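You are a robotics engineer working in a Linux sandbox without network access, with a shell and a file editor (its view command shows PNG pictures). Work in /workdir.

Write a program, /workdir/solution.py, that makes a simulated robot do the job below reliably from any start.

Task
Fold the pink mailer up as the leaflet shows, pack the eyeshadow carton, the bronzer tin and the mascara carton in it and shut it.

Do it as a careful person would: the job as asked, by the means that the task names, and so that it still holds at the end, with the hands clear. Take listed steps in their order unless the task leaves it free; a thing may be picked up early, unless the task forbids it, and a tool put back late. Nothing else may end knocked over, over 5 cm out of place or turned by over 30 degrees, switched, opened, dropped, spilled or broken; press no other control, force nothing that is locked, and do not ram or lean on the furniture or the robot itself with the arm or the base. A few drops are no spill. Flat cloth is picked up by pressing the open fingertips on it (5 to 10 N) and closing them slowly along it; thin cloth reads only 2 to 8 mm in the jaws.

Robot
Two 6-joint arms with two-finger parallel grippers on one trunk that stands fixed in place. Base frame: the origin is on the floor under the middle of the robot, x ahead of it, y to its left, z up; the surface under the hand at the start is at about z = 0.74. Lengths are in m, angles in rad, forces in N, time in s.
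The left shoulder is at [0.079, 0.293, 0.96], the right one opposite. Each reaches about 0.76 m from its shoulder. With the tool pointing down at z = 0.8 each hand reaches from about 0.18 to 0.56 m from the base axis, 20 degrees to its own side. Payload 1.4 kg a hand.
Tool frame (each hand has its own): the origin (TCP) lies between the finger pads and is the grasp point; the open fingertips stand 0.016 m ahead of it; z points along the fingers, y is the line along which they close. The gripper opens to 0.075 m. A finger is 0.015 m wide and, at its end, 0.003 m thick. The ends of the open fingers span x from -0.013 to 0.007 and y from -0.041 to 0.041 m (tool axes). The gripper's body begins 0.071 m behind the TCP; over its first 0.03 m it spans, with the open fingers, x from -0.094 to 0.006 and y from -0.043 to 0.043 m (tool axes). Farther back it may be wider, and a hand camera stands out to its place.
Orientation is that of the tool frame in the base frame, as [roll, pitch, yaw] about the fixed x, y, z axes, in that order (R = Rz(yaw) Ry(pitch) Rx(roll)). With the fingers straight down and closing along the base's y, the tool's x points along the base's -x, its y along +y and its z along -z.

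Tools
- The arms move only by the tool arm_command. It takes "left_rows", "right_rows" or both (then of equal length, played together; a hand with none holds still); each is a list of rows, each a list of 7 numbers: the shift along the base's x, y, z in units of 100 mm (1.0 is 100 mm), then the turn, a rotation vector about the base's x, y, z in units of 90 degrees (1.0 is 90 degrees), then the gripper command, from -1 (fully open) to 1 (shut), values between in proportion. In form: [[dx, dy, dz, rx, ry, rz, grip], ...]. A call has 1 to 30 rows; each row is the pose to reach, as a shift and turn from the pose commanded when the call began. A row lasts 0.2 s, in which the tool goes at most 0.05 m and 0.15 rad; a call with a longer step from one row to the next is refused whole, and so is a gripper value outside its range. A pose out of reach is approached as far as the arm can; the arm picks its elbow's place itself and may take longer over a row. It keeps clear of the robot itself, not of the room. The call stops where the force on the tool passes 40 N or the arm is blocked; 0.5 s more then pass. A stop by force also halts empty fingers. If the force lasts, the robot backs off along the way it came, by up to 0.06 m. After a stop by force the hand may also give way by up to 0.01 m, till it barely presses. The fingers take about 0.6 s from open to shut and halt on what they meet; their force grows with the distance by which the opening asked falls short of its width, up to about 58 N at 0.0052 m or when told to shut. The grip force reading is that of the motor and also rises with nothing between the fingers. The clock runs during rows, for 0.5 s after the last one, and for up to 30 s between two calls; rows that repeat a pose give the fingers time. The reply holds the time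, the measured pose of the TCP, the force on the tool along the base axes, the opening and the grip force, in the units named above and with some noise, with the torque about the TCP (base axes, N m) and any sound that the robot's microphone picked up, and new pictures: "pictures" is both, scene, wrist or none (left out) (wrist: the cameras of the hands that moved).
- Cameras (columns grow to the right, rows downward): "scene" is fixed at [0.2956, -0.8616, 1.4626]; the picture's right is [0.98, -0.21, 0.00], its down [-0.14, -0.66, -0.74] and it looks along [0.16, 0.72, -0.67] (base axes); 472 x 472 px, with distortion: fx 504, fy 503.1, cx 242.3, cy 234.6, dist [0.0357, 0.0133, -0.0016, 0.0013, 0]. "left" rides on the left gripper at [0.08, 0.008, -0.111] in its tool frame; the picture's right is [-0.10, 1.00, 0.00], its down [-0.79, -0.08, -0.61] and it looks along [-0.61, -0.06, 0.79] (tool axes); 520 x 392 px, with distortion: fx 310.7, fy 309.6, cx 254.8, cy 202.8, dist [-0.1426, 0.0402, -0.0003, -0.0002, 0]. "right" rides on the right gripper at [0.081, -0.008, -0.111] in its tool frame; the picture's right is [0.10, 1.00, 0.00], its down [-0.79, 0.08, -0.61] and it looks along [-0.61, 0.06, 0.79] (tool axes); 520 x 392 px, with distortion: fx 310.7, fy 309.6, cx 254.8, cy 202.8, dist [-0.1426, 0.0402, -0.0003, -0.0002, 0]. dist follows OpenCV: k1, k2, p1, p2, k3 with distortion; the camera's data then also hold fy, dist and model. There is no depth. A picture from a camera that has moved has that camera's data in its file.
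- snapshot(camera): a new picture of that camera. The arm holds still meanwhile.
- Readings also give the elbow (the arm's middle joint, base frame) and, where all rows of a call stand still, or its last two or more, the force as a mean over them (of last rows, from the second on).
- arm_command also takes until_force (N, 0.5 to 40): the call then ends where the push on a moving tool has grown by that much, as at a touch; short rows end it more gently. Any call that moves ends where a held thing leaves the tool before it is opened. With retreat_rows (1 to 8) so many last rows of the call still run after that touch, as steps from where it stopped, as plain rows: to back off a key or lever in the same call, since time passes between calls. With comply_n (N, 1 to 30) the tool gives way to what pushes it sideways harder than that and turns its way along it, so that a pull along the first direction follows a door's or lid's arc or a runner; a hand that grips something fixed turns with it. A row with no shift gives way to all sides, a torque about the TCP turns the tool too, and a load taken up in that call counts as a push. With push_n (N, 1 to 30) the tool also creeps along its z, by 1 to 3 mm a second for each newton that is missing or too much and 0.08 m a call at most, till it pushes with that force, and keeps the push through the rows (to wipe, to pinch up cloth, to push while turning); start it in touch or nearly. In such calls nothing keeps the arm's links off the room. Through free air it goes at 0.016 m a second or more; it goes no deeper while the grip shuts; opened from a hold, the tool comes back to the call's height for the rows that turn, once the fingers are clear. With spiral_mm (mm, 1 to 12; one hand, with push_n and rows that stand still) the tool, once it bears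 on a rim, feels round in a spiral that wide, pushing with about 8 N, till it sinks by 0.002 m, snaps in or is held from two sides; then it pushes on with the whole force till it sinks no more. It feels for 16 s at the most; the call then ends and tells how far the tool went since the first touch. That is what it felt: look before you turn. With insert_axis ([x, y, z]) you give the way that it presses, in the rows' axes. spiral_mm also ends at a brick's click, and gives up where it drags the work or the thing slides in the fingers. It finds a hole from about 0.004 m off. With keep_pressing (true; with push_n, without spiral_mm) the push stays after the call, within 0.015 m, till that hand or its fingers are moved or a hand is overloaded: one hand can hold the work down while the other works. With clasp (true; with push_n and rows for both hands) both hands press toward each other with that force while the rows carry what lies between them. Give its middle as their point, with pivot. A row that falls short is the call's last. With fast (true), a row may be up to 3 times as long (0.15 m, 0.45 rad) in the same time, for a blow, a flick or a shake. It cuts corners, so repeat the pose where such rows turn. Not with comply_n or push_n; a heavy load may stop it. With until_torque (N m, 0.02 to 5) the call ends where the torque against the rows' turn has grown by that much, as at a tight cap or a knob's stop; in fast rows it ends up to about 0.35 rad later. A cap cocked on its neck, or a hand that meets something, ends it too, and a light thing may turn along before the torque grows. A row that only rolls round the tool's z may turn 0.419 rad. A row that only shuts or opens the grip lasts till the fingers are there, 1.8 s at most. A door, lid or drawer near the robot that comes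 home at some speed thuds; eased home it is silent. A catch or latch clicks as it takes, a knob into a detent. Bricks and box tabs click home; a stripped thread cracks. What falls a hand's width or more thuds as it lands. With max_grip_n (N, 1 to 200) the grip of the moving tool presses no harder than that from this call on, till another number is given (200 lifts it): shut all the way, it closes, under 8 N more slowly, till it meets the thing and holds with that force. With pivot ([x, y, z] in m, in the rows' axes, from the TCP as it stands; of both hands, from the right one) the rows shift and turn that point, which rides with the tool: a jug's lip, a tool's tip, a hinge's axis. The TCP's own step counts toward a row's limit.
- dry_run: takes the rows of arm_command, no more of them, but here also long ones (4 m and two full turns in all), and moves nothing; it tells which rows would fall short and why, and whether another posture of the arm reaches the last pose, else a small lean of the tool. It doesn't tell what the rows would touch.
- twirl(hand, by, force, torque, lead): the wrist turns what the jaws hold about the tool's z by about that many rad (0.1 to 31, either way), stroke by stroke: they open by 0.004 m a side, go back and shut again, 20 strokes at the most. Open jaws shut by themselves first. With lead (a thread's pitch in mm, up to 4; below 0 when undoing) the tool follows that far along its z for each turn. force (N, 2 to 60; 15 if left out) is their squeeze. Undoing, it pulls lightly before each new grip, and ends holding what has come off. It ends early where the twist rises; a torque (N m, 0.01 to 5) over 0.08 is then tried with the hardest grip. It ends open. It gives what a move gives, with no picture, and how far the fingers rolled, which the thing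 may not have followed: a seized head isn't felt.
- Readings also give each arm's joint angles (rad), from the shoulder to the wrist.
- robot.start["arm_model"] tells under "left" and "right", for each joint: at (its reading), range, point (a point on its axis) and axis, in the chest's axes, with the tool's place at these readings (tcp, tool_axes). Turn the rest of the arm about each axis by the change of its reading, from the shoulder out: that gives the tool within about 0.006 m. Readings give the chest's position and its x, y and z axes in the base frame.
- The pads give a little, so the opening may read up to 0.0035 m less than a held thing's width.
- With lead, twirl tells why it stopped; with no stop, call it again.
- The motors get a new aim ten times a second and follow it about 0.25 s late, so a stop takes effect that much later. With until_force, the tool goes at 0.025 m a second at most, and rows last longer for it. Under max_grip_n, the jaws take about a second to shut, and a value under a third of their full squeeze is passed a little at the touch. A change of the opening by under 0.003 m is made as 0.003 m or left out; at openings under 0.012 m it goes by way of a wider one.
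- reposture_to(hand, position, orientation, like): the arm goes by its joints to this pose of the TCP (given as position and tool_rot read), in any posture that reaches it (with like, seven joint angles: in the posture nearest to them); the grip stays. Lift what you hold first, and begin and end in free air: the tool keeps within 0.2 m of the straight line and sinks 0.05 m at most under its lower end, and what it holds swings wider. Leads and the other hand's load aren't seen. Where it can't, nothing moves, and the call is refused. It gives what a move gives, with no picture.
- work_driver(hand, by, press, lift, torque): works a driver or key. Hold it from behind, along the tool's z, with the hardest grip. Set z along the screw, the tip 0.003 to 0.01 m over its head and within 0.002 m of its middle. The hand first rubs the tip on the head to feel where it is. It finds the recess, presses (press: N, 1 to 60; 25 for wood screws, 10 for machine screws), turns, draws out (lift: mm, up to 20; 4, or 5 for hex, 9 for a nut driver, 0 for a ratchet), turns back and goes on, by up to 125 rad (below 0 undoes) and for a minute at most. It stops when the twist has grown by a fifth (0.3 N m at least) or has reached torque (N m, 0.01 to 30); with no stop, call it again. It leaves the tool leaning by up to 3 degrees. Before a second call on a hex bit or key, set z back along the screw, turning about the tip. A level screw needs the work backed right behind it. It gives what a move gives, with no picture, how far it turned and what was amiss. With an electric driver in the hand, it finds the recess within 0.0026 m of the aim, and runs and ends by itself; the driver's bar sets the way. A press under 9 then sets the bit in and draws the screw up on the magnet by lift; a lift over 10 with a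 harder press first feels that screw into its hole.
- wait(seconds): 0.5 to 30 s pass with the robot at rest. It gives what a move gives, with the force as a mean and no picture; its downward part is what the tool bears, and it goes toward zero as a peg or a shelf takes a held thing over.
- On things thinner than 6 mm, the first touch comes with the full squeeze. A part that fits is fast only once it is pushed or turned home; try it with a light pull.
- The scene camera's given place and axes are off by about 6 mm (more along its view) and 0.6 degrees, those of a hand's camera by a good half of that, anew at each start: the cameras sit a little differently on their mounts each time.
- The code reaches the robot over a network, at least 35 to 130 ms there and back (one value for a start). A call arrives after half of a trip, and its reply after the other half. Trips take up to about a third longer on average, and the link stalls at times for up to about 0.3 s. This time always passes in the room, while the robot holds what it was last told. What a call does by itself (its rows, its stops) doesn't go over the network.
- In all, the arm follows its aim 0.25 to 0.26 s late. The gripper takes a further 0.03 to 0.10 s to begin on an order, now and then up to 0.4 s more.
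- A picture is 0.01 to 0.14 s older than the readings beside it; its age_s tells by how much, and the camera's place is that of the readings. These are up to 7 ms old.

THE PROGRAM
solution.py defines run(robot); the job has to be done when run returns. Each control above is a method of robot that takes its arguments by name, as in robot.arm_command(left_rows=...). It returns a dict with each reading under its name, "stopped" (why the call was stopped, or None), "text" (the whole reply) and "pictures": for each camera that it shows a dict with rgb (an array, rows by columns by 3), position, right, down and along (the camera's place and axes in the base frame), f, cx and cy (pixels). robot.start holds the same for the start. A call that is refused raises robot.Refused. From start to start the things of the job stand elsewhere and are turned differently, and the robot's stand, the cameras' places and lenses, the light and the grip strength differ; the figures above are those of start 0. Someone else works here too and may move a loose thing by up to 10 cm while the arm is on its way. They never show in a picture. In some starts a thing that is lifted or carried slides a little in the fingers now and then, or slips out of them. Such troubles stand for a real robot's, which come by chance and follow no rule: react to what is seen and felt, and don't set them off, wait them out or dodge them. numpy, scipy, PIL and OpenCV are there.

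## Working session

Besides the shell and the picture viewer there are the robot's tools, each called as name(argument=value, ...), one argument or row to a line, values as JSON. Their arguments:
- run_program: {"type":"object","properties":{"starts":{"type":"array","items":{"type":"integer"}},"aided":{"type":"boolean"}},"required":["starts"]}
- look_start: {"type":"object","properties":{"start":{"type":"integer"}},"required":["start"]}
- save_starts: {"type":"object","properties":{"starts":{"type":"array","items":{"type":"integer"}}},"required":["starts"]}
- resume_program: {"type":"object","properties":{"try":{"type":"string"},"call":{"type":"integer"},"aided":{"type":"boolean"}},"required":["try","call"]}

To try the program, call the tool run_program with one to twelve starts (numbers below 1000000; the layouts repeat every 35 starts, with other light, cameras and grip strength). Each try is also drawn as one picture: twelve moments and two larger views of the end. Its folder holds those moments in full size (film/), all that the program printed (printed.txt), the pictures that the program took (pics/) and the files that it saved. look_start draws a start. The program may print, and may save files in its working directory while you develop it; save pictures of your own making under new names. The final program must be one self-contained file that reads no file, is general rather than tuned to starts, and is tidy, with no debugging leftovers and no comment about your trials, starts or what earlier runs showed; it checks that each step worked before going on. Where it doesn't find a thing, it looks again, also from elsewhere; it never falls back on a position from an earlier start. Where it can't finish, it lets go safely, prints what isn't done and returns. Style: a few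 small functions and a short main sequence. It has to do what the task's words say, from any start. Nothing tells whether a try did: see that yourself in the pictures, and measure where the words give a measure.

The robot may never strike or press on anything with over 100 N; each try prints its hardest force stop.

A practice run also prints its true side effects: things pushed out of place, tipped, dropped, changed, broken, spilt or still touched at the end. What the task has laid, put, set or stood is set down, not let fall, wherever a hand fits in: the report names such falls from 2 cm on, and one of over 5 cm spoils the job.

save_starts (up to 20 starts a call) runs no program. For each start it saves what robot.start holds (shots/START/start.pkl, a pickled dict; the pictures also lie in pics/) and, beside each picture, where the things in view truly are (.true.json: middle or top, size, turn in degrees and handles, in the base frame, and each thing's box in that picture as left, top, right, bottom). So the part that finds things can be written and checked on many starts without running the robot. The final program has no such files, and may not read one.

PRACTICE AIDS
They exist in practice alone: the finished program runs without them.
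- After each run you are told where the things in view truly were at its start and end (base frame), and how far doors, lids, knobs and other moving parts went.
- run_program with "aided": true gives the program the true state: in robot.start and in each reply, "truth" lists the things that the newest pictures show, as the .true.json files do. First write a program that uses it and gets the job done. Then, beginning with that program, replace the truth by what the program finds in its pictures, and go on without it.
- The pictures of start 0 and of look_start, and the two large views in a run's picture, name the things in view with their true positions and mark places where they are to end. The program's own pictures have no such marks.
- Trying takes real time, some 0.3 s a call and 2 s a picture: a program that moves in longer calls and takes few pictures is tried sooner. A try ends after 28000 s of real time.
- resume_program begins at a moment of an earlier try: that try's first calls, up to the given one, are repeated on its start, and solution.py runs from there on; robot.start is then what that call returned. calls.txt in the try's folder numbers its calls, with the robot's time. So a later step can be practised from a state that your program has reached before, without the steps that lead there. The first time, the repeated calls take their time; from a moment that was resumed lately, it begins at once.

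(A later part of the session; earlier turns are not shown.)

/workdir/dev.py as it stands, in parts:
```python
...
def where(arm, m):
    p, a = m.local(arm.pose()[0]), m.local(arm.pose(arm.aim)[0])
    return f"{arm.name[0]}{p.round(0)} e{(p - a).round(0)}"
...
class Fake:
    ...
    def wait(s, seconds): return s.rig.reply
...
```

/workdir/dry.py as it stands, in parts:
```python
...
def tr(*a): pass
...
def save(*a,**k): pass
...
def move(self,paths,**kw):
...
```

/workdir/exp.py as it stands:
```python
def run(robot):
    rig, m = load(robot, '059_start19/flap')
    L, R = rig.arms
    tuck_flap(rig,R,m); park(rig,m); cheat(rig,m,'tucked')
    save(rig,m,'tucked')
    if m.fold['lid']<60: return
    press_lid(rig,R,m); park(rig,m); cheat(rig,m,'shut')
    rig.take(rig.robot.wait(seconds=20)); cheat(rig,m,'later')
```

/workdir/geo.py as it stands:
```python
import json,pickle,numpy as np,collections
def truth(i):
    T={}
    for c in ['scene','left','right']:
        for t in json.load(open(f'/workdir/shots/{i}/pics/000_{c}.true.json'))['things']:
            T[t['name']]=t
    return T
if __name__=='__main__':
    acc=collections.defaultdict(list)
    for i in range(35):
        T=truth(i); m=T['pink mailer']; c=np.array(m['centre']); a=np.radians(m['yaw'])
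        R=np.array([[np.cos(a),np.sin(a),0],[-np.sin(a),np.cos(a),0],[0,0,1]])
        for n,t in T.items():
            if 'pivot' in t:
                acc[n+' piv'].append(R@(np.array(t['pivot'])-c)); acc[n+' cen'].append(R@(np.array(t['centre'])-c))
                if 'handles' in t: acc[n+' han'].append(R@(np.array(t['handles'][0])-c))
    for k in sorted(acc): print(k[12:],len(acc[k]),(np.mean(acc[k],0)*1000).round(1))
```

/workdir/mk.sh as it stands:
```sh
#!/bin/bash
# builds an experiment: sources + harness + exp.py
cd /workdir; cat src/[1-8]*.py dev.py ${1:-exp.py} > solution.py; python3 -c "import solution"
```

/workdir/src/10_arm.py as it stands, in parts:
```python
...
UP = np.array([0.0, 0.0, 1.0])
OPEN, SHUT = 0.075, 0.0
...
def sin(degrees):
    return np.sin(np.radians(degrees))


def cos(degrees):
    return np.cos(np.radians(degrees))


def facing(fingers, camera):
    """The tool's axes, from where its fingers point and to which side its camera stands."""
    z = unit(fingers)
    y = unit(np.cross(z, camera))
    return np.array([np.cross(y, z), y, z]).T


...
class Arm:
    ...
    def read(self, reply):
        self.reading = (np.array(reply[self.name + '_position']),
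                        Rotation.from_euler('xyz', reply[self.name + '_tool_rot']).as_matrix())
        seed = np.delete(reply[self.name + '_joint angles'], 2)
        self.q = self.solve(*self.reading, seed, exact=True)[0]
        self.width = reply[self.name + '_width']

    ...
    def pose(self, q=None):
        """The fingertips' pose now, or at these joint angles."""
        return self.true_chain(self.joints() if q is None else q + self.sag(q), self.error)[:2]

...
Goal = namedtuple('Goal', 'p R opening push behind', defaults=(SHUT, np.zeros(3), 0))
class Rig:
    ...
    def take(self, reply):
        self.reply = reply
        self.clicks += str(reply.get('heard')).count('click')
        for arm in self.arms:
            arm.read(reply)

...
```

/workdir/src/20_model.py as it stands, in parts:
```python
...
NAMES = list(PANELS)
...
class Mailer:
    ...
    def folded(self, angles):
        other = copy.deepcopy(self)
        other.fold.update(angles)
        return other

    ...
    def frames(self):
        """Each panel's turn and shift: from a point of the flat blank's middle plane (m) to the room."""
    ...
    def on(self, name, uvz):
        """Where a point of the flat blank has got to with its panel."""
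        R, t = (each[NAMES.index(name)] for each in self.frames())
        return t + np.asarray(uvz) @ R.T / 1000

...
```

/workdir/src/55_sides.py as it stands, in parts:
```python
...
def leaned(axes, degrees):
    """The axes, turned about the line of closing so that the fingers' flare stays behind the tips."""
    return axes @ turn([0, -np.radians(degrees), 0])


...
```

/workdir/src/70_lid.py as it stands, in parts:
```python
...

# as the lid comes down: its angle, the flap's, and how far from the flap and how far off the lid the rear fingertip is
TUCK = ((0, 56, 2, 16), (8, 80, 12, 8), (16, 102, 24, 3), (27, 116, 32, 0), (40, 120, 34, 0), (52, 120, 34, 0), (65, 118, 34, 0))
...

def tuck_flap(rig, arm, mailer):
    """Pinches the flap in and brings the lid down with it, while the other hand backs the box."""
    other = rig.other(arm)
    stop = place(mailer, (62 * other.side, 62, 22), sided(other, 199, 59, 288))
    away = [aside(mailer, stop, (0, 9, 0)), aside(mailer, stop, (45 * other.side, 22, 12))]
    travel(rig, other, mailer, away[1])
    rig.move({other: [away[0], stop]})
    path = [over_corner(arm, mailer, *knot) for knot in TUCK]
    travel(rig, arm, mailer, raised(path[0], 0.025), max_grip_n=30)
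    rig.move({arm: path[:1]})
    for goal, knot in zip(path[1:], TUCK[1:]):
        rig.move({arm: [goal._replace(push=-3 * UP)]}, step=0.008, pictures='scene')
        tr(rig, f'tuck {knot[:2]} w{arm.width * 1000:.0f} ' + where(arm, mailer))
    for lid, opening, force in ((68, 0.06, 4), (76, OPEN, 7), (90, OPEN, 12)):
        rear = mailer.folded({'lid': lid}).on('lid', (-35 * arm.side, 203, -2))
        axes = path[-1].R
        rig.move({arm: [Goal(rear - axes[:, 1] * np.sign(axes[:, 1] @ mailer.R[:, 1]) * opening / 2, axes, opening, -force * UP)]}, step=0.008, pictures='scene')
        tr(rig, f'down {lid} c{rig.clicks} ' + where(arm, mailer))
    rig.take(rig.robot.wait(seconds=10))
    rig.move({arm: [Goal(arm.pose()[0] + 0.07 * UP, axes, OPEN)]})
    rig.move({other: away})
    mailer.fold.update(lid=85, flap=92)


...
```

```bash
cd /workdir; cat dev.py dry.py off.py; sed -n 1,200p geom.py
```

```text
# ---- development harness (not part of the final program)
import pickle, os, time
np.set_printoptions(suppress=True, linewidth=200)
class Counter:
    def __init__(s, robot, n=0):
        s.r, s.n, s.start, s.Refused, s.truth = robot, n, robot.start, robot.Refused, {}
        s.note(robot.start)
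    def note(s, r):
        for t in (r.get('truth') or []) if isinstance(r, dict) else []:
            s.truth[t['name'].replace('pink mailer ', '')] = dict(t, n=s.n)
    def __getattr__(s, name):
        f = getattr(s.r, name)
        def call(**kw):
            s.n += 1
            r = f(**kw); s.note(r)
            return r
        return call
def pack_state(o):
    if isinstance(o, Arm): return ('Arm', o.name)
    return o
def save(rig, mailer, tag, **extra):
    state = dict(n=rig.robot.n, arms={a.name: dict(vars(a)) for a in rig.arms}, mailer=dict(vars(mailer)), extra={k:tuple(v) if isinstance(v,Goal) else v for k,v in extra.items()}, truth=rig.robot.truth, reply=rig.reply)
    pickle.dump(state, open(f'{tag}.ckpt', 'wb')); print(f'[ckpt {tag} call {rig.robot.n} t={rig.reply["time"]:.0f}]')
def restore(state, robot=None):
    rig = Rig.__new__(Rig); rig.robot = robot
    for n in ('left', 'right'):
        a = Arm.__new__(Arm); vars(a).update(state['arms'][n]); setattr(rig, n, a)
        a.load=getattr(a,'load',0)
        if not hasattr(a,'sent'): a.sent=a.aim+a.lead; a.push=np.zeros(3)
    rig.arms = (rig.left, rig.right); rig.reply = state['reply']; rig.clicks = 0; rig.truth0 = state['truth']
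    m = Mailer(0, 0, 0); vars(m).update(state['mailer'])
    return rig, m
def load(robot, path):
    state = pickle.load(open('/workdir/runs/' + path + '.ckpt', 'rb'))
    c = Counter(robot, state['n']); c.truth = {**state['truth'], **c.truth}
    rig, m = restore(state, c); rig.extra = state['extra']
    d = np.abs(np.array(robot.start['right_position']) - state['reply']['right_position']).max() if 'right_position' in robot.start else -1
    if d > 5e-4 or d < 0: print('RESUME MISMATCH', d)
    return rig, m
def short(n): return ''.join(w[0].upper() for w in n.split()) if ' ' in n else n
SHOWN = {}
def tr(rig, tag=''):
    "prints what has changed"
    T = rig.robot.truth; m = T.get('pink mailer'); out = []
    now = {'': (m['centre'][0] * 1000, m['centre'][1] * 1000, m['centre'][2] * 1000 - 741, m['yaw'], m['tilt'])} if m else {}
    now.update({short(n): (t['now'],) for n, t in sorted(T.items()) if 'now' in t})
        if np.abs(np.subtract(v, SHOWN.get(k, 0))).max() > 1.6: SHOWN[k] = v; out.append((k + '=' if k else '@') + ','.join(f'{x:.0f}' for x in v))
    print(tag, ' '.join(out))
def where(arm, m):
    p, a = m.local(arm.pose()[0]), m.local(arm.pose(arm.aim)[0])
    return f"{arm.name[0]}{p.round(0)} e{(p - a).round(0)}"
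LOG = []
def logview(rig, m, view, tag=''):
    LOG.append(dict(tag=tag, view={k: v for k, v in vars(view).items() if k not in ('light', 'pink')}, mailer=copy.deepcopy(vars(m)), truth=copy.deepcopy(rig.robot.truth), n=rig.robot.n,
                    arms={a.name: (*a.pose(), a.width) for a in rig.arms}))
    pickle.dump(LOG[-1], open(f'view{len(LOG):03d}.pkl', 'wb'))
class Fake:
    "an ideal robot, for checking code and reach offline"
    class Refused(Exception): pass
    def __init__(s, rig):
        s.rig, s.n, s.truth, s.t = rig, 0, __import__('collections').defaultdict(lambda: dict(now=0)), 0; s.cmd = {a.name: a.commanded for a in rig.arms}; s.w = {a.name: a.width for a in rig.arms}; s.trace = []
    def arm_command(s, **kw):
        s.n += 1; r = dict(s.rig.reply, stopped=None, text=''); n = 0
        for a in s.rig.arms:
            rows = kw.get(a.name + '_rows')
            if rows:
                n = len(rows); X = np.vstack([np.zeros(7), rows]); st = np.linalg.norm(np.diff(X[:, :3], axis=0), axis=1).max() / 10
                an = max(np.linalg.norm(turn_of(turn(b[3:6] * np.pi / 2) @ turn(c[3:6] * np.pi / 2).T)) for b, c in zip(X, X[1:]))
                if st > .05 or an > .15: print('STEP', st, an)
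                p, R = a.chain(a.aim)[:2]; r[a.name + '_position'] = p; r[a.name + '_tool_rot'] = Rotation.from_matrix(R).as_euler('xyz')
                r[a.name + '_joint angles'] = np.insert(a.aim, 2, 0); r[a.name + '_width'] = a.opening or getattr(s,'grip',0)
        s.t += n * .2 + .5; r['time'] = s.t
        return r
    def wait(s, seconds): return s.rig.reply
    def reposture_to(s, **k): return s.rig.reply
    def snapshot(s, camera): return pickle.load(open('/workdir/shots/0/start.pkl', 'rb'))
_way = Arm.way_to
def way_checked(self, goal, count):
    out = _way(self, goal, count); p, R = self.pose(self.aim); e = np.linalg.norm(p - goal.p); an = np.degrees(np.linalg.norm(turn_of(R @ goal.R.T)))
    if e > .004 or an > 1.5: print(f'IK {self.name} {e * 1000:.0f}mm {an:.0f}deg', goal.p.round(3), self.aim.round(2))
    return out
Arm.way_to = way_checked
OFFSET = np.array([-0.0125, -0.0005, 0])
def tname(n): return {'front': 'front wall', 'back': 'back wall', 'flap': 'tuck flap'}.get(n, n.replace(' wing', ' lid wing'))
def cheat(rig, m, tag='', arm=None):
    "mailer state from the truth"
    if isinstance(rig.robot, Fake): return
    if arm: rig.take(rig.robot.wait(seconds=0.5)); logview(rig, m, rig.view(arm), tag)
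    s = rig.robot.snapshot(camera='scene'); T = rig.robot.truth
    t = T['pink mailer']; m.centre = np.r_[t['centre'][:2], TABLE] + OFFSET; m.R = yawed(t['yaw'])
    for n in NAMES[1:]:
        k = next((k for k in T if k == tname(n) or (n == 'flap' and 'flap' in k)), None)
        if k and rig.robot.n - T[k]['n'] < 3: m.fold[n] = T[k]['now']
    tr(rig, '== ' + tag)
def force(a):
    p,R,P,A=a.chain(a.q); J=np.cross(A,p+R@TIP-P); W=1/(a.FRICTION*a.STIFFNESS)
    return np.linalg.lstsq(J*W[:,None],(a.sent-a.q)/a.FRICTION,rcond=None)[0]
def heard(rig): return str([t for t in rig.reply['text'].split('\n') if not re.match('(time|left|right|chest)', t)] + [k for k in rig.reply if not re.match('(time|left|right|chest|text|stopped|pictures|truth)', k)])
def true_items(rig):
    items=[Item('mascara carton',(.125,.02,.019),1),Item('bronzer tin',(.054,.054,.016),-1),Item('eyeshadow carton',(.078,.052,.016),-1)]
    for it in items:
        t=rig.robot.truth[it.name] if it.name in rig.robot.truth else rig.truth0[it.name]
        it.centre=np.array(t['centre'][:2])+OFFSET[:2]; it.yaw=t['yaw']
    return items
def tab(rig, arm):
    T=rig.robot.truth; a,b,c=[T[arm.name+' '+k]['now'] for k in ('outer wall','wall top','inner wall')]
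    return f"w{arm.width*1000:.1f} a{a:.1f} b{b:.1f} u{98.3+71.1*cos(a)+6.7*cos(a+b)+72*cos(a+b+c):.1f} z{71.1*sin(a)+6.7*sin(a+b)+72*sin(a+b+c):.1f} c{rig.clicks}"
# runs exp.py against the ideal robot, with clearance warnings
import sys,os
exec(open('/workdir/geom.py').read()); os.chdir('/workdir/tmp')
def load(robot,path):
    st=pickle.load(open('/workdir/runs/'+path+'.ckpt','rb')); rig,m=restore(st); rig.robot=Fake(rig); rig.extra=st['extra']; globals()['M']=m; return rig,m
def tr(*a): pass
def logview(*a): pass
def save(*a,**k): pass
_behind=behind; FOLDS={}
def behind(m,folds,*a,**k):
    g=_behind(m,folds,*a,**k); FOLDS[tuple(g.p[:2].round(5))]=folds; return g
_move=Rig.move
def move(self,paths,**kw):
    import inspect; fr=inspect.stack()[1]; worst={}
    for k in range(max(map(len,paths.values()))):
        items=[]
        for a in self.arms:
            b=copy.copy(a); g=Goal(*paths[a][min(k,len(paths[a])-1)]) if a in paths else Goal(*a.pose(a.aim),a.opening,a.push); items.append((b,g,a.aim))
        for b,g,q in items:
            if b.name in [a.name for a in paths]: M.fold.update(FOLDS.get(tuple(g.p[:2].round(5)),{}))
        for key,v in clearances(M,items)[0].items(): worst[key]=min(worst.get(key,1e3),v)
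    s=brief({k:v for k,v in worst.items()},LIM)
    if s: print(f'{fr.function}:{fr.lineno}',s)
    return _move(self,paths,**kw)
_fw=free_way
def free_way(arm,end,room,**k):
    import inspect; t=time.time(); w=_fw(arm,end,room,**k); fr=inspect.stack()[2]; t=time.time()-t
    if t>.5 or room(end).min()<0: print(f'travel {fr.function}:{fr.lineno} {t:.1f}s end room {room(end).min()*1000:.0f} ball {room(end).argmin()}')
    return w
press_home=lambda *a: None
_pick=pick
def pick(rig,arm,m,it):
    rig.robot.grip=it.size[1]; return _pick(rig,arm,m,it)
Rig.move=move; LIM=int(os.environ.get("LIM",3))
exec(open('/workdir/'+(sys.argv[1] if len(sys.argv)>1 else 'exp.py')).read()); run(None); print('dry ok')
import glob
for _f in sorted(glob.glob('/workdir/src/[1-8]*.py'))+['/workdir/dev.py']: exec(compile(open(_f).read(),_f,'exec'))
from mont import mont
from geo import truth
def start(i): return pickle.load(open(f'/workdir/shots/{i}/start.pkl','rb'))
def draw(m,view,sc=2,reach=3):
    im=cv2.resize(view.rgb[...,::-1].copy(),None,fx=sc,fy=sc,interpolation=cv2.INTER_CUBIC); o=match_edges(view,m,reach)
    for uv,g,c in zip(o['pixel'],agreeing(o),o['card']):
        cv2.circle(im,tuple(np.round(((uv+.5)*sc-.5)*16).astype(int)),int(8*sc),((0,255,0) if not c else (255,255,0)) if g else (0,0,255),-1,cv2.LINE_AA,4)
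    return im
def loadview(path):
    e=pickle.load(open(path,'rb')); d=e['view']
    v=View(dict(rgb=d['rgb'],position=d['C'],right=d['R'][:,0],down=d['R'][:,1],along=d['R'][:,2],f=d['f'][0],fy=d['f'][1],cx=d['middle'][0],cy=d['middle'][1],dist=d['dist']))
    for k in ('pivot','joints'):
        if k in d: setattr(v,k,d[k])
    m=Mailer(0,0,0); vars(m).update(e['mailer']); return v,m,e
exec(open('/workdir/off.py').read())
from scipy.spatial import cKDTree
def _box(x,y,z,s=9):
    g=[np.linspace(a,b,max(2,int((b-a)/s)+2)) for a,b in (x,y,z)]; P=np.stack(np.meshgrid(*g),-1).reshape(-1,3)
    return P[((P==[x[0],y[0],z[0]])|(P==[x[1],y[1],z[1]])).any(1)]
def _finger():
    P=[]
    for d in (0,4,8,13,19,26,33,40,47,54,60,66,72,80,88,98):
        x0=np.interp(d,[0,46,59,66,72],[-5,-44,-59,-74,-92]); t=np.interp(d,[0,20,40,60,88],[2,5.5,10,18,27])
        for x in np.linspace(x0,5.5,max(2,int((5.5-x0)/8)+2)):
            P+=[(x,0,-d),(x,t,-d)]
        P+=[(x0,t/2,-d),(5.5,t/2,-d)]
    return np.array(P)
FING=_finger()
_a=np.linspace(0,2*np.pi,16,endpoint=False)
BODY=np.vstack([_box((-95,6),(-44,44),(-116,-84)),[(-45+30*np.cos(a),30*np.sin(a),z) for a in _a for z in np.arange(-120,-215,-10)],_box((-15,70),(-8,8),(-141,-129)),_box((62,102),(-25,25),(-152,-112))])
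def cloud(a,q,w,true=True):
    p,R,P,A=a.true_chain(q+a.sag(q),a.error) if true else a.chain(q)
    if not true: p=p+R@TIP
    F=FING+(0,w*500,0); H=np.vstack([F,F*(1,-1,1),BODY])
    links=np.vstack([np.linspace(P[i],P[j],n) for i,j,n in ((2,3,14),(3,4,5))]+[[P[3]+A[3]*.015,P[3]-A[3]*.015]])
    return p+H@R.T/1000, -H[:,2]*(np.arange(len(H))<2*len(F))+200*(np.arange(len(H))>=2*len(F)), links
DT=np.array([cv2.distanceTransform(1-p.mask,cv2.DIST_L2,5) for p in PANELS.values()])
def panel_dist(m,P,skip=()):
    R,t=m.frames(); X=np.einsum('kji,knj->kni',R,P[None]-t[:,None])*1000
    u=np.clip(np.round(X[...,0]+260),0,519).astype(int); v=np.clip(np.round(X[...,1]+140),0,459).astype(int)
    out=np.hypot(X[...,0]+260-u,X[...,1]+140-v); D=np.hypot(DT[np.arange(len(R))[:,None],v,u]+np.where(out>1,out,0),X[...,2])-1.5
    for s in skip: D[NAMES.index(s)]=1e3
    return D
def platform(P): return np.hypot(np.maximum(P[:,0]-.14,0),np.maximum(np.maximum(P[:,2]-.915,.80-P[:,2]),0))*1000
def clearances(m,items,skip=(),tip=25):
    "items: list of (arm, goal, seed q). Returns dict of clearances in mm"
    out={}; sent=[]; qs=[]
    for a,g,q0 in items:
        g=Goal(*g); a.lead=np.zeros(6); q,e=a.solve(g.p,g.R,q0); a.aim=q; s=a.aim_at(q,np.array(g.push,float),g.behind); n=a.name[0]; qs.append(q)
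        P,depth,links=cloud(a,q,g.opening); far=depth>tip
        D=panel_dist(m,P[far],skip); k=D.min(1).argmin(); out[n+':'+short(NAMES[k])]=D.min()
        out[n+':table']=min((P[far,2].min()-TABLE)*1000+5,(links[:,2].min()-TABLE)*1000-40)
        out[n+':linkcard']=panel_dist(m,links).min()-38
        S=cloud(a,s,g.opening,False); sent.append(S)
        out[n+':plat']=min(platform(S[0]).min(),platform(S[2]).min()-35)-15
        out[n+':lim']=np.minimum(s-a.range[:,0],a.range[:,1]-s).min()*150-e*3000
        if len(items)>1: sent.append((P,depth,links))
    if len(items)>1:
        d=[]
        for A,B in ((sent[0],sent[2]),(sent[1],sent[3])):
            TA,TB=cKDTree(A[0]),cKDTree(B[0]); d.append(min(TA.query(B[0][::2])[0].min()*1000,TA.query(B[2])[0].min()*1000-38,TB.query(A[2])[0].min()*1000-38,cKDTree(A[2]).query(B[2])[0].min()*1000-76))
        out['hands']=min(d)-20
    return out,qs
def brief(c,lim=25): return ' '.join(f'{k}={v:.0f}' for k,v in sorted(c.items(),key=lambda x:x[1]) if v<lim)
def fresh():
    rig=Rig(type('R',(),dict(start=start(19)))); return rig
def picture(m,items,eyes=((-.1,-.5,1.1),(.36,0,1.7),(.36,-.9,.85)),f=900):
    ims=[]
    for eye in eyes:
        eye=np.array(eye,float); look=m.centre+(0,0,.08); z=unit(look-eye); x=unit(np.cross(z,UP if abs(z[2])<.95 else (1,0,0))); y=np.cross(z,x)
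        v=View(dict(rgb=np.zeros((420,520,3),np.uint8),position=eye,right=x,down=y,along=z,f=f*np.linalg.norm(look-eye),cx=260,cy=210)); im=np.full((420,520,3),255,np.uint8)
        for n,p in PANELS.items(): cv2.polylines(im,[v.project(m.on(n,np.c_[p.outline,0*p.outline[:,0]])).round().astype(np.int32)],True,(150,80,220),1,cv2.LINE_AA)
        for (a,g,q),col in zip(items,((200,60,0),(0,130,0))):
            P,d,l=cloud(a,a.solve(g[0],g[1],q)[0],Goal(*g).opening)
            for uv in v.project(P): cv2.circle(im,tuple(np.round(uv).astype(int)),0,col,-1)
            for uv in v.project(l): cv2.circle(im,tuple(np.round(uv).astype(int)),int(f*.035),col,1)
        ims.append(im)
    return ims
if False:
    rig,m=restore(pickle.load(open('runs/011_start19/cal.ckpt','rb'))); L,a=rig.arms
    for t,w in ((15,.03),(20,.03),(25,.03)):
        R=m.R@facing((0,sin(t),-cos(t)),(1,0,0)); p=m.world([50,-135.2,20])+R@[0,np.sign(R[:,1]@m.R[:,1])*w/2,0]
        print(t,brief(clearances(m,[(a,(p,R,w),a.q)])[0]))
    for f,h,N,C,u,t,w in (((.25,-.15,-1),(-70,10,3),23,12,30,4,.075),((.6,0,-.8),(-35,15,3),20,9,40,10,.045)):
      for th in (0,5,15):
        R=m.R@facing((0,sin(t),-cos(t)),(1,0,0)); p=m.folded({'front':th}).on('front',(u,-127.2,-1.5))+R@[0,np.sign(R[:,1]@m.R[:,1])*w/2,0]; F=m.R@[0,C,0]
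        print(th,brief(clearances(m,[(a,(p,R,w,F),a.q),(L,(m.world(h),m.R@facing(f,(0,-1,0)),0,-N*UP-.6*F),L.q)])[0],60))
def aimed(az,tilt,cam):
    "fingers tilted from straight down by tilt toward azimuth az (0=+u, 90=+v); camera toward azimuth cam"
    return turn(np.radians(tilt)*np.array([sin(az),-cos(az),0]))@facing((0,0,-1),(cos(cam),sin(cam),0))
def score(frames,x,xcs=(.345,.385),show=False,cap=22,tip=25):
    tot=[]
    for xc in xcs:
        m0=Mailer(xc,0,-90); qs=None
        for m,goals,*skip in frames(m0,x):
            if qs is None: qs=[SEED[a.name] for a,g in goals]
            c,qs=clearances(m,[(a,g,q) for (a,g),q in zip(goals,qs)],skip[0] if skip else (),tip); tot+=list(c.values())
            if show: print('  ',xc,brief(c,cap))
    tot=np.minimum(tot,cap+10); return -np.log(np.sum(np.exp(-(tot-tot.min())/5)))*5+tot.min()
def optimise(frames,x0,sig,n=150,pen=None,seed=0,**kw):
    rng=np.random.default_rng(seed); x=np.array(x0,float); sig=np.array(sig,float); f=lambda x:score(frames,x,**kw)-(pen(x) if pen else 0); best=f(x); s=1
    for i in range(n):
        y=x+s*sig*rng.normal(size=len(x))*(rng.random(len(x))<.5); v=f(y)
        if v>best: x,best=y,v; s=min(s*1.3,1.5)
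        else: s=max(s*.95,.15)
    print('best',round(best,1),x.round().tolist()); score(frames,x.round(),show=True,**kw); return x.round()
RIG=fresh(); LA,RA=RIG.arms
SEED={'right':np.array([.5,.5,1.5,.9,1.57,0]),'left':np.array([-.5,.5,1.5,.9,1.57,0])}
if abs(np.linalg.norm(LA.chain(SEED['left'])[0][1])>.4): SEED['left'][0]*=-1
def opt2(fr,x0,sig,n=60,bonus={},pen=None,xcs=(.36,.385),tip=14,cap=14,seed=0):
    "like optimise, with a bonus for panels that are meant to be near"
    def f(x,show=False):
        tot=[]; txt={}
        for xc in xcs:
            for m,goals,*skip in fr(Mailer(xc,0,-90),x):
                qs=[SEED[a.name] for a,g in goals]
                c,qs=clearances(m,[(a,g,q) for (a,g),q in zip(goals,qs)],list(bonus)+list(skip[0] if skip else ()),tip)
                for b,w in bonus.items():
                    if w is None: continue
                    a,g=goals[0]; P,d,_=cloud(a,qs[0],Goal(*g).opening); c['*'+short(b)]=panel_dist(m,P[d>tip])[NAMES.index(b)].min()*2+w
                tot+=list(c.values())
                for k,v in c.items(): txt[k]=min(v,txt.get(k,1e3))
        if show: return brief(txt,cap)
        tot=np.minimum(tot,cap+8); return -np.log(np.sum(np.exp(-(tot-tot.min())/4)))*4+tot.min()-(pen(x) if pen else 0)
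    rng=np.random.default_rng(seed); x=np.array(x0,float); sig=np.array(sig,float); best=f(x); s=1
    for i in range(n):
        y=x+s*sig*rng.normal(size=len(x))*(rng.random(len(x))<.6); v=f(y)
        if v>best: x,best=y,v; s=min(s*1.3,1.5)
        else: s=max(s*.96,.2)
    x=x.round(); print([int(k) for k in x],f(x,True),flush=True); return x
```

```bash
cd /workdir; python3 - <<'EOF'
import re
s=open('src/70_lid.py').read()
a=s.index("# as the lid comes down"); b=s.index("def tuck_flap")
s=s[:a]+'''# as the lid comes down: its angle, the flap's, the fingers' tilt toward the back, and the rear fingertip's gap to the lid
TUCK = ((0, 56, 8, 16), (8, 80, 5, 12), (16, 102, 2, 5), (27, 116, 2, 0), (40, 120, 10, 0), (52, 120, 22, 0), (65, 118, 33, 0))


def over_corner(arm, mailer, lid, flap, tilt, gap):
    """The goal of two fingertips that straddle the corner between lid and flap."""
    bent, u = mailer.folded({'lid': lid, 'flap': flap}), -35 * arm.side
    front, across = bent.on('flap', (u, 277, -2)), mailer.R @ (0, cos(tilt), sin(tilt))
    normal = bent.frames()[0][NAMES.index('lid'), :, 2]
    opening = (bent.on('lid', (u, 237, -2 - gap)) - front) @ normal / (across @ normal)
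    axes = leaned(facing(np.cross(across, mailer.R[:, 0]), arm.side * mailer.R[:, 0]), 25)
    return Goal(front + across * opening / 2, axes, opening)


'''+s[b:]
open('src/70_lid.py','w').write(s)
EOF
./mk.sh; LIM=4 python3 dry.py
```

```text
tuck_flap:93 r:flap=-1
tuck_flap:93 r:flap=-1
tuck_flap:93 r:flap=-1
dry ok
```

resume_program(
  try="059_start19",
  call=308,
  aided=true,
)

```text
start 19: the program ran to its end; ended at 784 s after 19 calls; force stops 0; side effects: none; picture: runs/060_start19/film.png
truly, at the start (base frame, m): pink mailer middle [0.379, -0.035, 0.741], turned -87.0 degrees; eyeshadow carton middle [0.289, 0.272, 0.748], turned 73.0 degrees; pink mailer inside top [0.383, -0.035, 0.743], turned -87.0 degrees; bronzer tin middle [0.4, 0.297, 0.748], turned -75.0 degrees; mascara carton middle [0.331, -0.357, 0.749], turned -54.0 degrees; pink mailer right front ear middle [0.295, -0.16, 0.741], turned to -0.0 degrees (shut 90.0, open 0.0); pink mailer left front ear middle [0.283, 0.08, 0.741], turned to -0.0 degrees (shut 90.0, open 0.0); pink mailer left wall top middle [0.37, 0.137, 0.741], turned to 0.0 degrees (shut 90.0, open 0.0); pink mailer left outer wall middle [0.372, 0.099, 0.741], turned to -0.0 degrees (shut 90.0, open 0.0); pink mailer left inner wall middle [0.368, 0.176, 0.741], turned to 0.0 degrees (shut 90.0, open 0.0); pink mailer right outer wall middle [0.386, -0.169, 0.741], turned to -0.0 degrees (shut 90.0, open 0.0); pink mailer front wall middle [0.288, -0.04, 0.741], turned to 0.0 degrees (shut 90.0, open 0.0); pink mailer right wall top middle [0.388, -0.208, 0.741], turned to 0.0 degrees (shut 90.0, open 0.0); pink mailer right inner wall middle [0.39, -0.246, 0.741], turned to 0.0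 degrees (shut 90.0, open 0.0); pink mailer left back ear middle [0.464, 0.089, 0.741], turned to 0.0 degrees (shut 90.0, open 0.0); pink mailer right back ear middle [0.476, -0.15, 0.741], turned to 0.0 degrees (shut 90.0, open 0.0)
truly, at the end (base frame, m): pink mailer middle [0.422, -0.034, 0.741], turned -72.0 degrees; eyeshadow carton middle [0.289, 0.272, 0.748], turned 73.0 degrees; pink mailer inside top [0.426, -0.033, 0.743], turned -72.0 degrees; bronzer tin middle [0.511, 0.285, 0.748], turned -72.0 degrees; mascara carton middle [0.331, -0.357, 0.749], turned -54.0 degrees; pink mailer right lid wing middle [0.456, -0.116, 0.848], turned to 87.0 degrees (shut 90.0, open 0.0); pink mailer right wall top middle [0.451, -0.125, 0.812], turned to 93.5 degrees (shut 90.0, open 0.0); pink mailer right front ear middle [0.421, -0.134, 0.776], turned to 89.5 degrees (shut 90.0, open 0.0); pink mailer tuck flap middle [0.395, -0.043, 0.909], turned to 61.5 degrees (shut 90.0, open 0.0); pink mailer right outer wall middle [0.452, -0.128, 0.777], turned to 89.6 degrees (shut 90.0, open 0.0); pink mailer right inner wall middle [0.45, -0.121, 0.777], turned to 85.9 degrees (shut 90.0, open 0.0); pink mailer left lid wing middle [0.401, 0.052, 0.848], turned to 87.3 degrees (shut 90.0, open 0.0); pink mailer left wall top middle [0.393, 0.056, 0.813], turned to 86.0 degrees (shut 90.0, open 0.0); pink mailer left outer wall middle [0.392, 0.06, 0.777], turned to 89.6 degrees (shut 90.0, open 0.0); pink mailer front wall middle [0.368, -0.052, 0.777], turned to 89.5 degrees (shut 90.0, open 0.0); pink mailer lid middle [0.45, -0.025, 0.861], turned to 27.7 degrees (shut 90.0, open 0.0)
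truly, parts that move: pink mailer right front ear turns from 90 (shut) to 0 (open) degrees: -0 at the start, -0 to 89.5 on the way, 89.5 at the end; pink mailer left front ear turns from 90 (shut) to 0 (open) degrees: -0 at the start, -0 to -0 on the way, -0 at the end; pink mailer left wall top turns from 90 (shut) to 0 (open) degrees: 0 at the start, 0 to 86.2 on the way, 86 at the end; pink mailer left outer wall turns from 90 (shut) to 0 (open) degrees: -0 at the start, -0 to 89.6 on the way, 89.6 at the end; pink mailer left inner wall turns from 90 (shut) to 0 (open) degrees: 0 at the start, 0 to 93.4 on the way, 93.4 at the end; pink mailer right outer wall turns from 90 (shut) to 0 (open) degrees: -0 at the start, -0 to 89.6 on the way, 89.6 at the end; pink mailer front wall turns from 90 (shut) to 0 (open) degrees: 0 at the start, 0 to 91.1 on the way, 89.5 at the end; pink mailer right wall top turns from 90 (shut) to 0 (open) degrees: 0 at the start, 0 to 93.6 on the way, 93.5 at the end
tuck (8, 80) w53 r[-34.  26. 184.] e[ 1. -5. -4.] @387,-1,0,-90,0 BW=91 FW=89 LBE=90 LFE=90 LIW=93 LLW=87 LOW=90 LWT=86 lid=9 RBE=90 RFE=90 RIW=86 RLW=87 ROW=90 RWT=94 TF=81
tuck (16, 102) w47 r[-34.  12. 164.] e[ 1. -5.  1.] lid=17 TF=99
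tuck (27, 116) w43 r[-33.  -3. 147.] e[ 2. -7.  6.] lid=23 TF=109
tuck (40, 120) w43 r[-33. -13. 129.] e[ 2. -7.  4.] lid=36 TF=116
tuck (52, 120) w43 r[-32. -23. 111.] e[ 3. -8.  1.] lid=50
tuck (65, 118) w44 r[-31. -29.  89.] e[ 4. -6. -3.] @389,0,0,-89,0 lid=66 RLW=89
down 68 c0 r[-32. -35.  89.] e[3. 2. 2.] @390,0,3,-89,2 lid=62 TF=106
down 76 c0 r[-33. -28.  96.] e[ 2. 19. 23.] @390,0,1,-89,0
down 90 c0 r[-32. -27.  92.] e[ 3. 22. 37.] FW=91 TF=110
== tucked @422,-34,0,-72,0 lid=28 RLW=87 TF=62
[ckpt tucked call 327 t=784]
```

View /workdir/runs/060_start19/film.png

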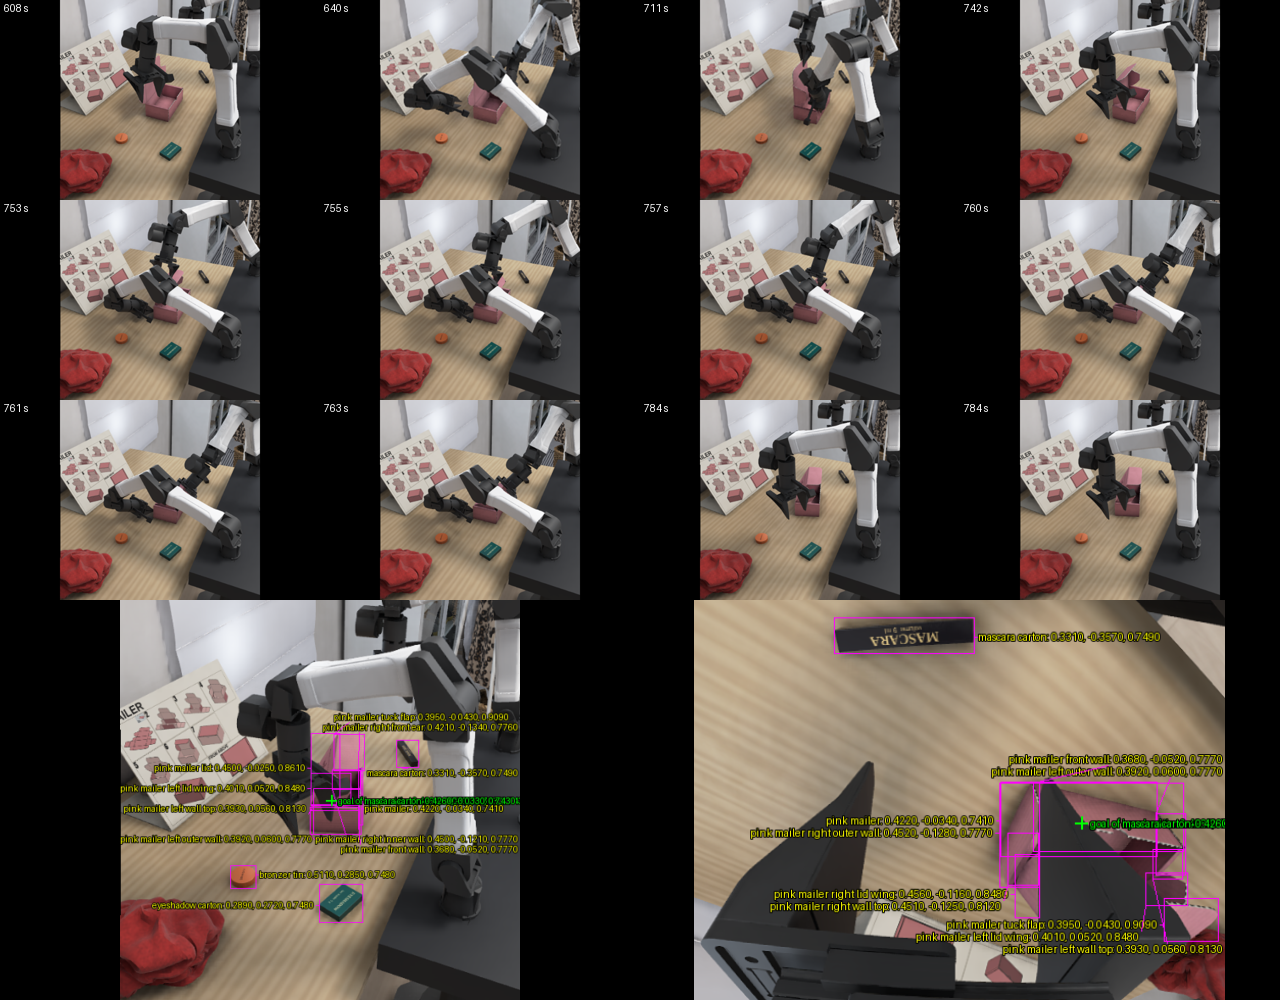

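```bash
cd /workdir; ls runs/060_start19/pics | tail -20; cat mont.py
```

```text
372_scene.json
372_scene.png
373_scene.json
373_scene.png
374_scene.json
374_scene.png
375_scene.json
375_scene.png
376_scene.json
376_scene.png
377_scene.json
377_scene.png
378_scene.json
378_scene.png
379_scene.json
379_scene.png
380_scene.json
380_scene.png
386_scene.json
386_scene.png
import sys, cv2, numpy as np
def mont(paths, out, cols=3, scale=1.0, labels=None):
    ims=[cv2.imread(p) if isinstance(p,str) else p for p in paths]
    ims=[cv2.resize(i,None,fx=scale,fy=scale,interpolation=cv2.INTER_CUBIC if scale>1 else cv2.INTER_AREA) for i in ims]
    h=max(i.shape[0] for i in ims); w=max(i.shape[1] for i in ims)
    rows=(len(ims)+cols-1)//cols
    M=np.zeros((rows*h,cols*w,3),np.uint8)
    for k,i in enumerate(ims):
        r,c=divmod(k,cols)
        M[r*h:r*h+i.shape[0],c*w:c*w+i.shape[1]]=i
        lab = labels[k] if labels else (paths[k].split('/')[-1][:-4] if isinstance(paths[k],str) else str(k))
        cv2.putText(M,str(lab),(c*w+4,r*h+14),cv2.FONT_HERSHEY_SIMPLEX,0.45,(0,255,255),1,cv2.LINE_AA)
    cv2.imwrite(out,M)
if __name__=='__main__':
    mont(sys.argv[4:],sys.argv[1],int(sys.argv[2]),float(sys.argv[3]))
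```

```bash
cd /workdir; python3 - <<'EOF'
s=open('src/70_lid.py').read()
a=s.index("    for lid, opening, force in ((68"); b=s.index("    rig.take(rig.robot.wait(seconds=10))\n    rig.move({arm: [Goal(arm.pose()")
s=s[:a]+'''    save(rig, mailer, 'wedged')
    for lid, tilt, opening, force in ((69, 20, 0.05, 4), (72, 0, 0.06, 5), (80, -3, 0.065, 7), (90, -3, 0.065, 12), (90, -3, 0.065, 20)):
        rear, across = mailer.folded({'lid': lid}).on('lid', (-35 * arm.side, 205, -2)), mailer.R @ (0, cos(tilt), sin(tilt))
        axes = leaned(facing(np.cross(across, mailer.R[:, 0]), arm.side * mailer.R[:, 0]), 25)
        rig.move({arm: [Goal(rear - across * opening / 2, axes, opening, -force * UP)]}, step=0.008, pictures='both')
        tr(rig, f'down {lid} c{rig.clicks} ' + where(arm, mailer))
'''+s[b:]
s=s.replace('''    rig.move({arm: [Goal(arm.pose()[0] + 0.07 * UP, axes, OPEN)]})
    rig.move({other: away})''','''    save(rig, mailer, 'pressed')
    for up in (0.002, 0.01, 0.03, 0.07):
        rig.move({arm: [Goal(rear - across * opening / 2 + up * UP, axes, opening)]}, pictures='both')
        tr(rig, f'up {up} c{rig.clicks} ' + where(arm, mailer))
    rig.move({other: away})''')
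open('src/70_lid.py','w').write(s)
EOF
./mk.sh; LIM=4 python3 dry.py
```

```text
tuck_flap:93 r:flap=-1
tuck_flap:93 r:flap=-1
tuck_flap:93 r:flap=-1
tuck_flap:99 r:flap=-1
tuck_flap:99 r:flap=-1
tuck_flap:104 r:flap=1
tuck_flap:104 r:flap=-1
tuck_flap:104 r:flap=-0
tuck_flap:106 r:flap=-0
dry ok
```

resume_program(
  try="059_start19",
  call=308,
  aided=true,
)

```text
start 19: the program ran to its end; ended at 841 s after 36 calls; force stops 0; side effects: none; picture: runs/061_start19/film.png
truly, at the start (base frame, m): pink mailer middle [0.379, -0.035, 0.741], turned -87.0 degrees; eyeshadow carton middle [0.289, 0.272, 0.748], turned 73.0 degrees; pink mailer inside top [0.383, -0.035, 0.743], turned -87.0 degrees; bronzer tin middle [0.4, 0.297, 0.748], turned -75.0 degrees; mascara carton middle [0.331, -0.357, 0.749], turned -54.0 degrees; pink mailer right front ear middle [0.295, -0.16, 0.741], turned to -0.0 degrees (shut 90.0, open 0.0); pink mailer left front ear middle [0.283, 0.08, 0.741], turned to -0.0 degrees (shut 90.0, open 0.0); pink mailer left wall top middle [0.37, 0.137, 0.741], turned to 0.0 degrees (shut 90.0, open 0.0); pink mailer left outer wall middle [0.372, 0.099, 0.741], turned to -0.0 degrees (shut 90.0, open 0.0); pink mailer left inner wall middle [0.368, 0.176, 0.741], turned to 0.0 degrees (shut 90.0, open 0.0); pink mailer right outer wall middle [0.386, -0.169, 0.741], turned to -0.0 degrees (shut 90.0, open 0.0); pink mailer front wall middle [0.288, -0.04, 0.741], turned to 0.0 degrees (shut 90.0, open 0.0); pink mailer right wall top middle [0.388, -0.208, 0.741], turned to 0.0 degrees (shut 90.0, open 0.0); pink mailer right inner wall middle [0.39, -0.246, 0.741], turned to 0.0 degrees (shut 90.0, open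 0.0); pink mailer left back ear middle [0.464, 0.089, 0.741], turned to 0.0 degrees (shut 90.0, open 0.0); pink mailer right back ear middle [0.476, -0.15, 0.741], turned to 0.0 degrees (shut 90.0, open 0.0)
truly, at the end (base frame, m): pink mailer middle [0.387, -0.003, 0.741], turned -90.0 degrees; eyeshadow carton middle [0.289, 0.272, 0.748], turned 73.0 degrees; pink mailer inside top [0.391, -0.003, 0.743], turned -90.0 degrees; bronzer tin middle [0.511, 0.285, 0.748], turned -72.0 degrees; mascara carton middle [0.331, -0.357, 0.749], turned -54.0 degrees; pink mailer right wall top middle [0.387, -0.099, 0.812], turned to 93.5 degrees (shut 90.0, open 0.0); pink mailer left wall top middle [0.388, 0.092, 0.813], turned to 86.0 degrees (shut 90.0, open 0.0); pink mailer right outer wall middle [0.387, -0.102, 0.777], turned to 89.6 degrees (shut 90.0, open 0.0); pink mailer right lid wing middle [0.389, -0.091, 0.784], turned to 89.2 degrees (shut 90.0, open 0.0); pink mailer left outer wall middle [0.388, 0.095, 0.777], turned to 89.6 degrees (shut 90.0, open 0.0); pink mailer right inner wall middle [0.387, -0.095, 0.777], turned to 85.9 degrees (shut 90.0, open 0.0); pink mailer left inner wall middle [0.387, 0.088, 0.778], turned to 93.4 degrees (shut 90.0, open 0.0); pink mailer lid middle [0.388, -0.003, 0.81], turned to 91.5 degrees (shut 90.0, open 0.0); pink mailer front wall middle [0.33, -0.003, 0.777], turned to 89.4 degrees (shut 90.0, open 0.0); red t-shirt middle [0.551, 0.511, 0.778], its own corners (two of the hem, then the upper outer ends) [[0.563, 0.419, 0.744], [0.534, 0.525, 0.742], [0.683, 0.435, 0.752], [0.495, 0.444, 0.741]], the middle of its top edge [0.584, 0.624, 0.744], 12% lying open; pink mailer tuck flap middle [0.333, -0.003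, 0.776], turned to 88.1 degrees (shut 90.0, open 0.0)
truly, parts that move: pink mailer right front ear turns from 90 (shut) to 0 (open) degrees: -0 at the start, -0 to -0 on the way, -0 at the end; pink mailer left front ear turns from 90 (shut) to 0 (open) degrees: -0 at the start, -0 to 89.5 on the way, 89.5 at the end; pink mailer left wall top turns from 90 (shut) to 0 (open) degrees: 0 at the start, 0 to 86.1 on the way, 86 at the end; pink mailer left outer wall turns from 90 (shut) to 0 (open) degrees: -0 at the start, -0 to 89.6 on the way, 89.6 at the end; pink mailer left inner wall turns from 90 (shut) to 0 (open) degrees: 0 at the start, 0 to 93.4 on the way, 93.4 at the end; pink mailer right outer wall turns from 90 (shut) to 0 (open) degrees: -0 at the start, -0 to 89.6 on the way, 89.6 at the end; pink mailer front wall turns from 90 (shut) to 0 (open) degrees: 0 at the start, 0 to 89.4 on the way, 89.4 at the end; pink mailer right wall top turns from 90 (shut) to 0 (open) degrees: 0 at the start, 0 to 93.5 on the way, 93.5 at the end
tuck (8, 80) w53 r[-35.  27. 184.] e[ 0. -4. -3.] @387,-1,0,-90,0 BW=91 FW=89 LBE=90 LFE=90 LIW=93 LLW=87 LOW=90 LWT=86 lid=9 RBE=90 RFE=90 RIW=86 RLW=87 ROW=90 RWT=94 TF=80
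tuck (16, 102) w47 r[-35.  12. 165.] e[ 0. -4.  2.] lid=17 TF=98
tuck (27, 116) w43 r[-34.  -3. 146.] e[ 1. -7.  5.] lid=24 TF=109
tuck (40, 120) w43 r[-34. -13. 130.] e[ 1. -7.  5.] lid=36 TF=114
tuck (52, 120) w43 r[-32. -24. 112.] e[ 3. -8.  2.] lid=50
tuck (65, 118) w44 r[-32. -30.  90.] e[ 4. -7. -3.] @389,-1,0,-89,0 lid=66 RLW=89
[ckpt wedged call 318 t=760]
down 69 c0 r[-32. -36.  92.] e[ 3.  1. -2.] TF=106
down 72 c0 r[-30. -44.  91.] e[ 5.  1. -8.] LLW=89 lid=74 TF=102
down 80 c0 r[-27. -51.  79.] e[  8.  -1. -12.] @384,-5,0,-89,0 lid=87 TF=93
down 90 c0 r[-26. -52.  73.] e[ 9.  0. -4.] lid=91 TF=88
down 90 c0 r[-24. -52.  71.] e[11.  0. -7.] 
[ckpt pressed call 324 t=778]
up 0.002 c0 r[-30. -53.  77.] e[ 5. -0. -3.] 
up 0.01 c0 r[-32. -51.  86.] e[ 3.  2. -2.] 
up 0.03 c0 r[-32. -52. 106.] e[ 2.  1. -1.] 
up 0.07 c0 r[-33. -52. 147.] e[2. 1. 0.] 
== tucked 
[ckpt tucked call 332 t=790]
press c0 r[  5. -38.  69.] e[ 5. -6. -3.] 
press c0 r[ 18. -52.  69.] e[ 18. -21. -20.] @381,-7,0,-89,0
press c0 r[ 17. -52.  68.] e[ 17. -19.  -6.] 
press c0 r[ 17. -52.  68.] e[ 17. -20.  -6.] 
== shut @387,-3,0,-90,0
== later
```

View /workdir/runs/061_start19/film.png

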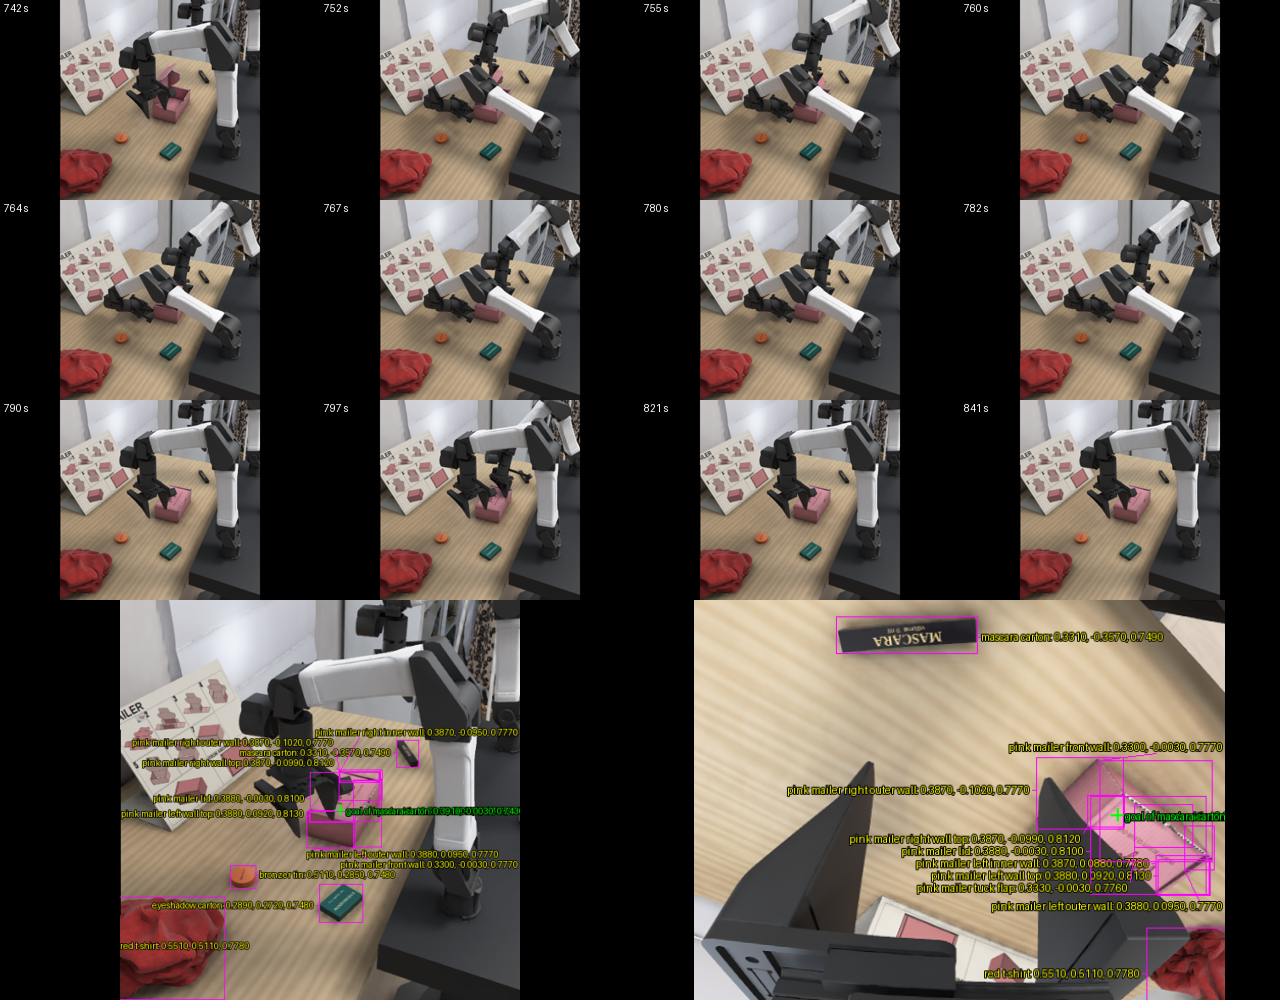

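```bash
cd /workdir
cp -r src src_backup_061
```

```text
(no output)
```

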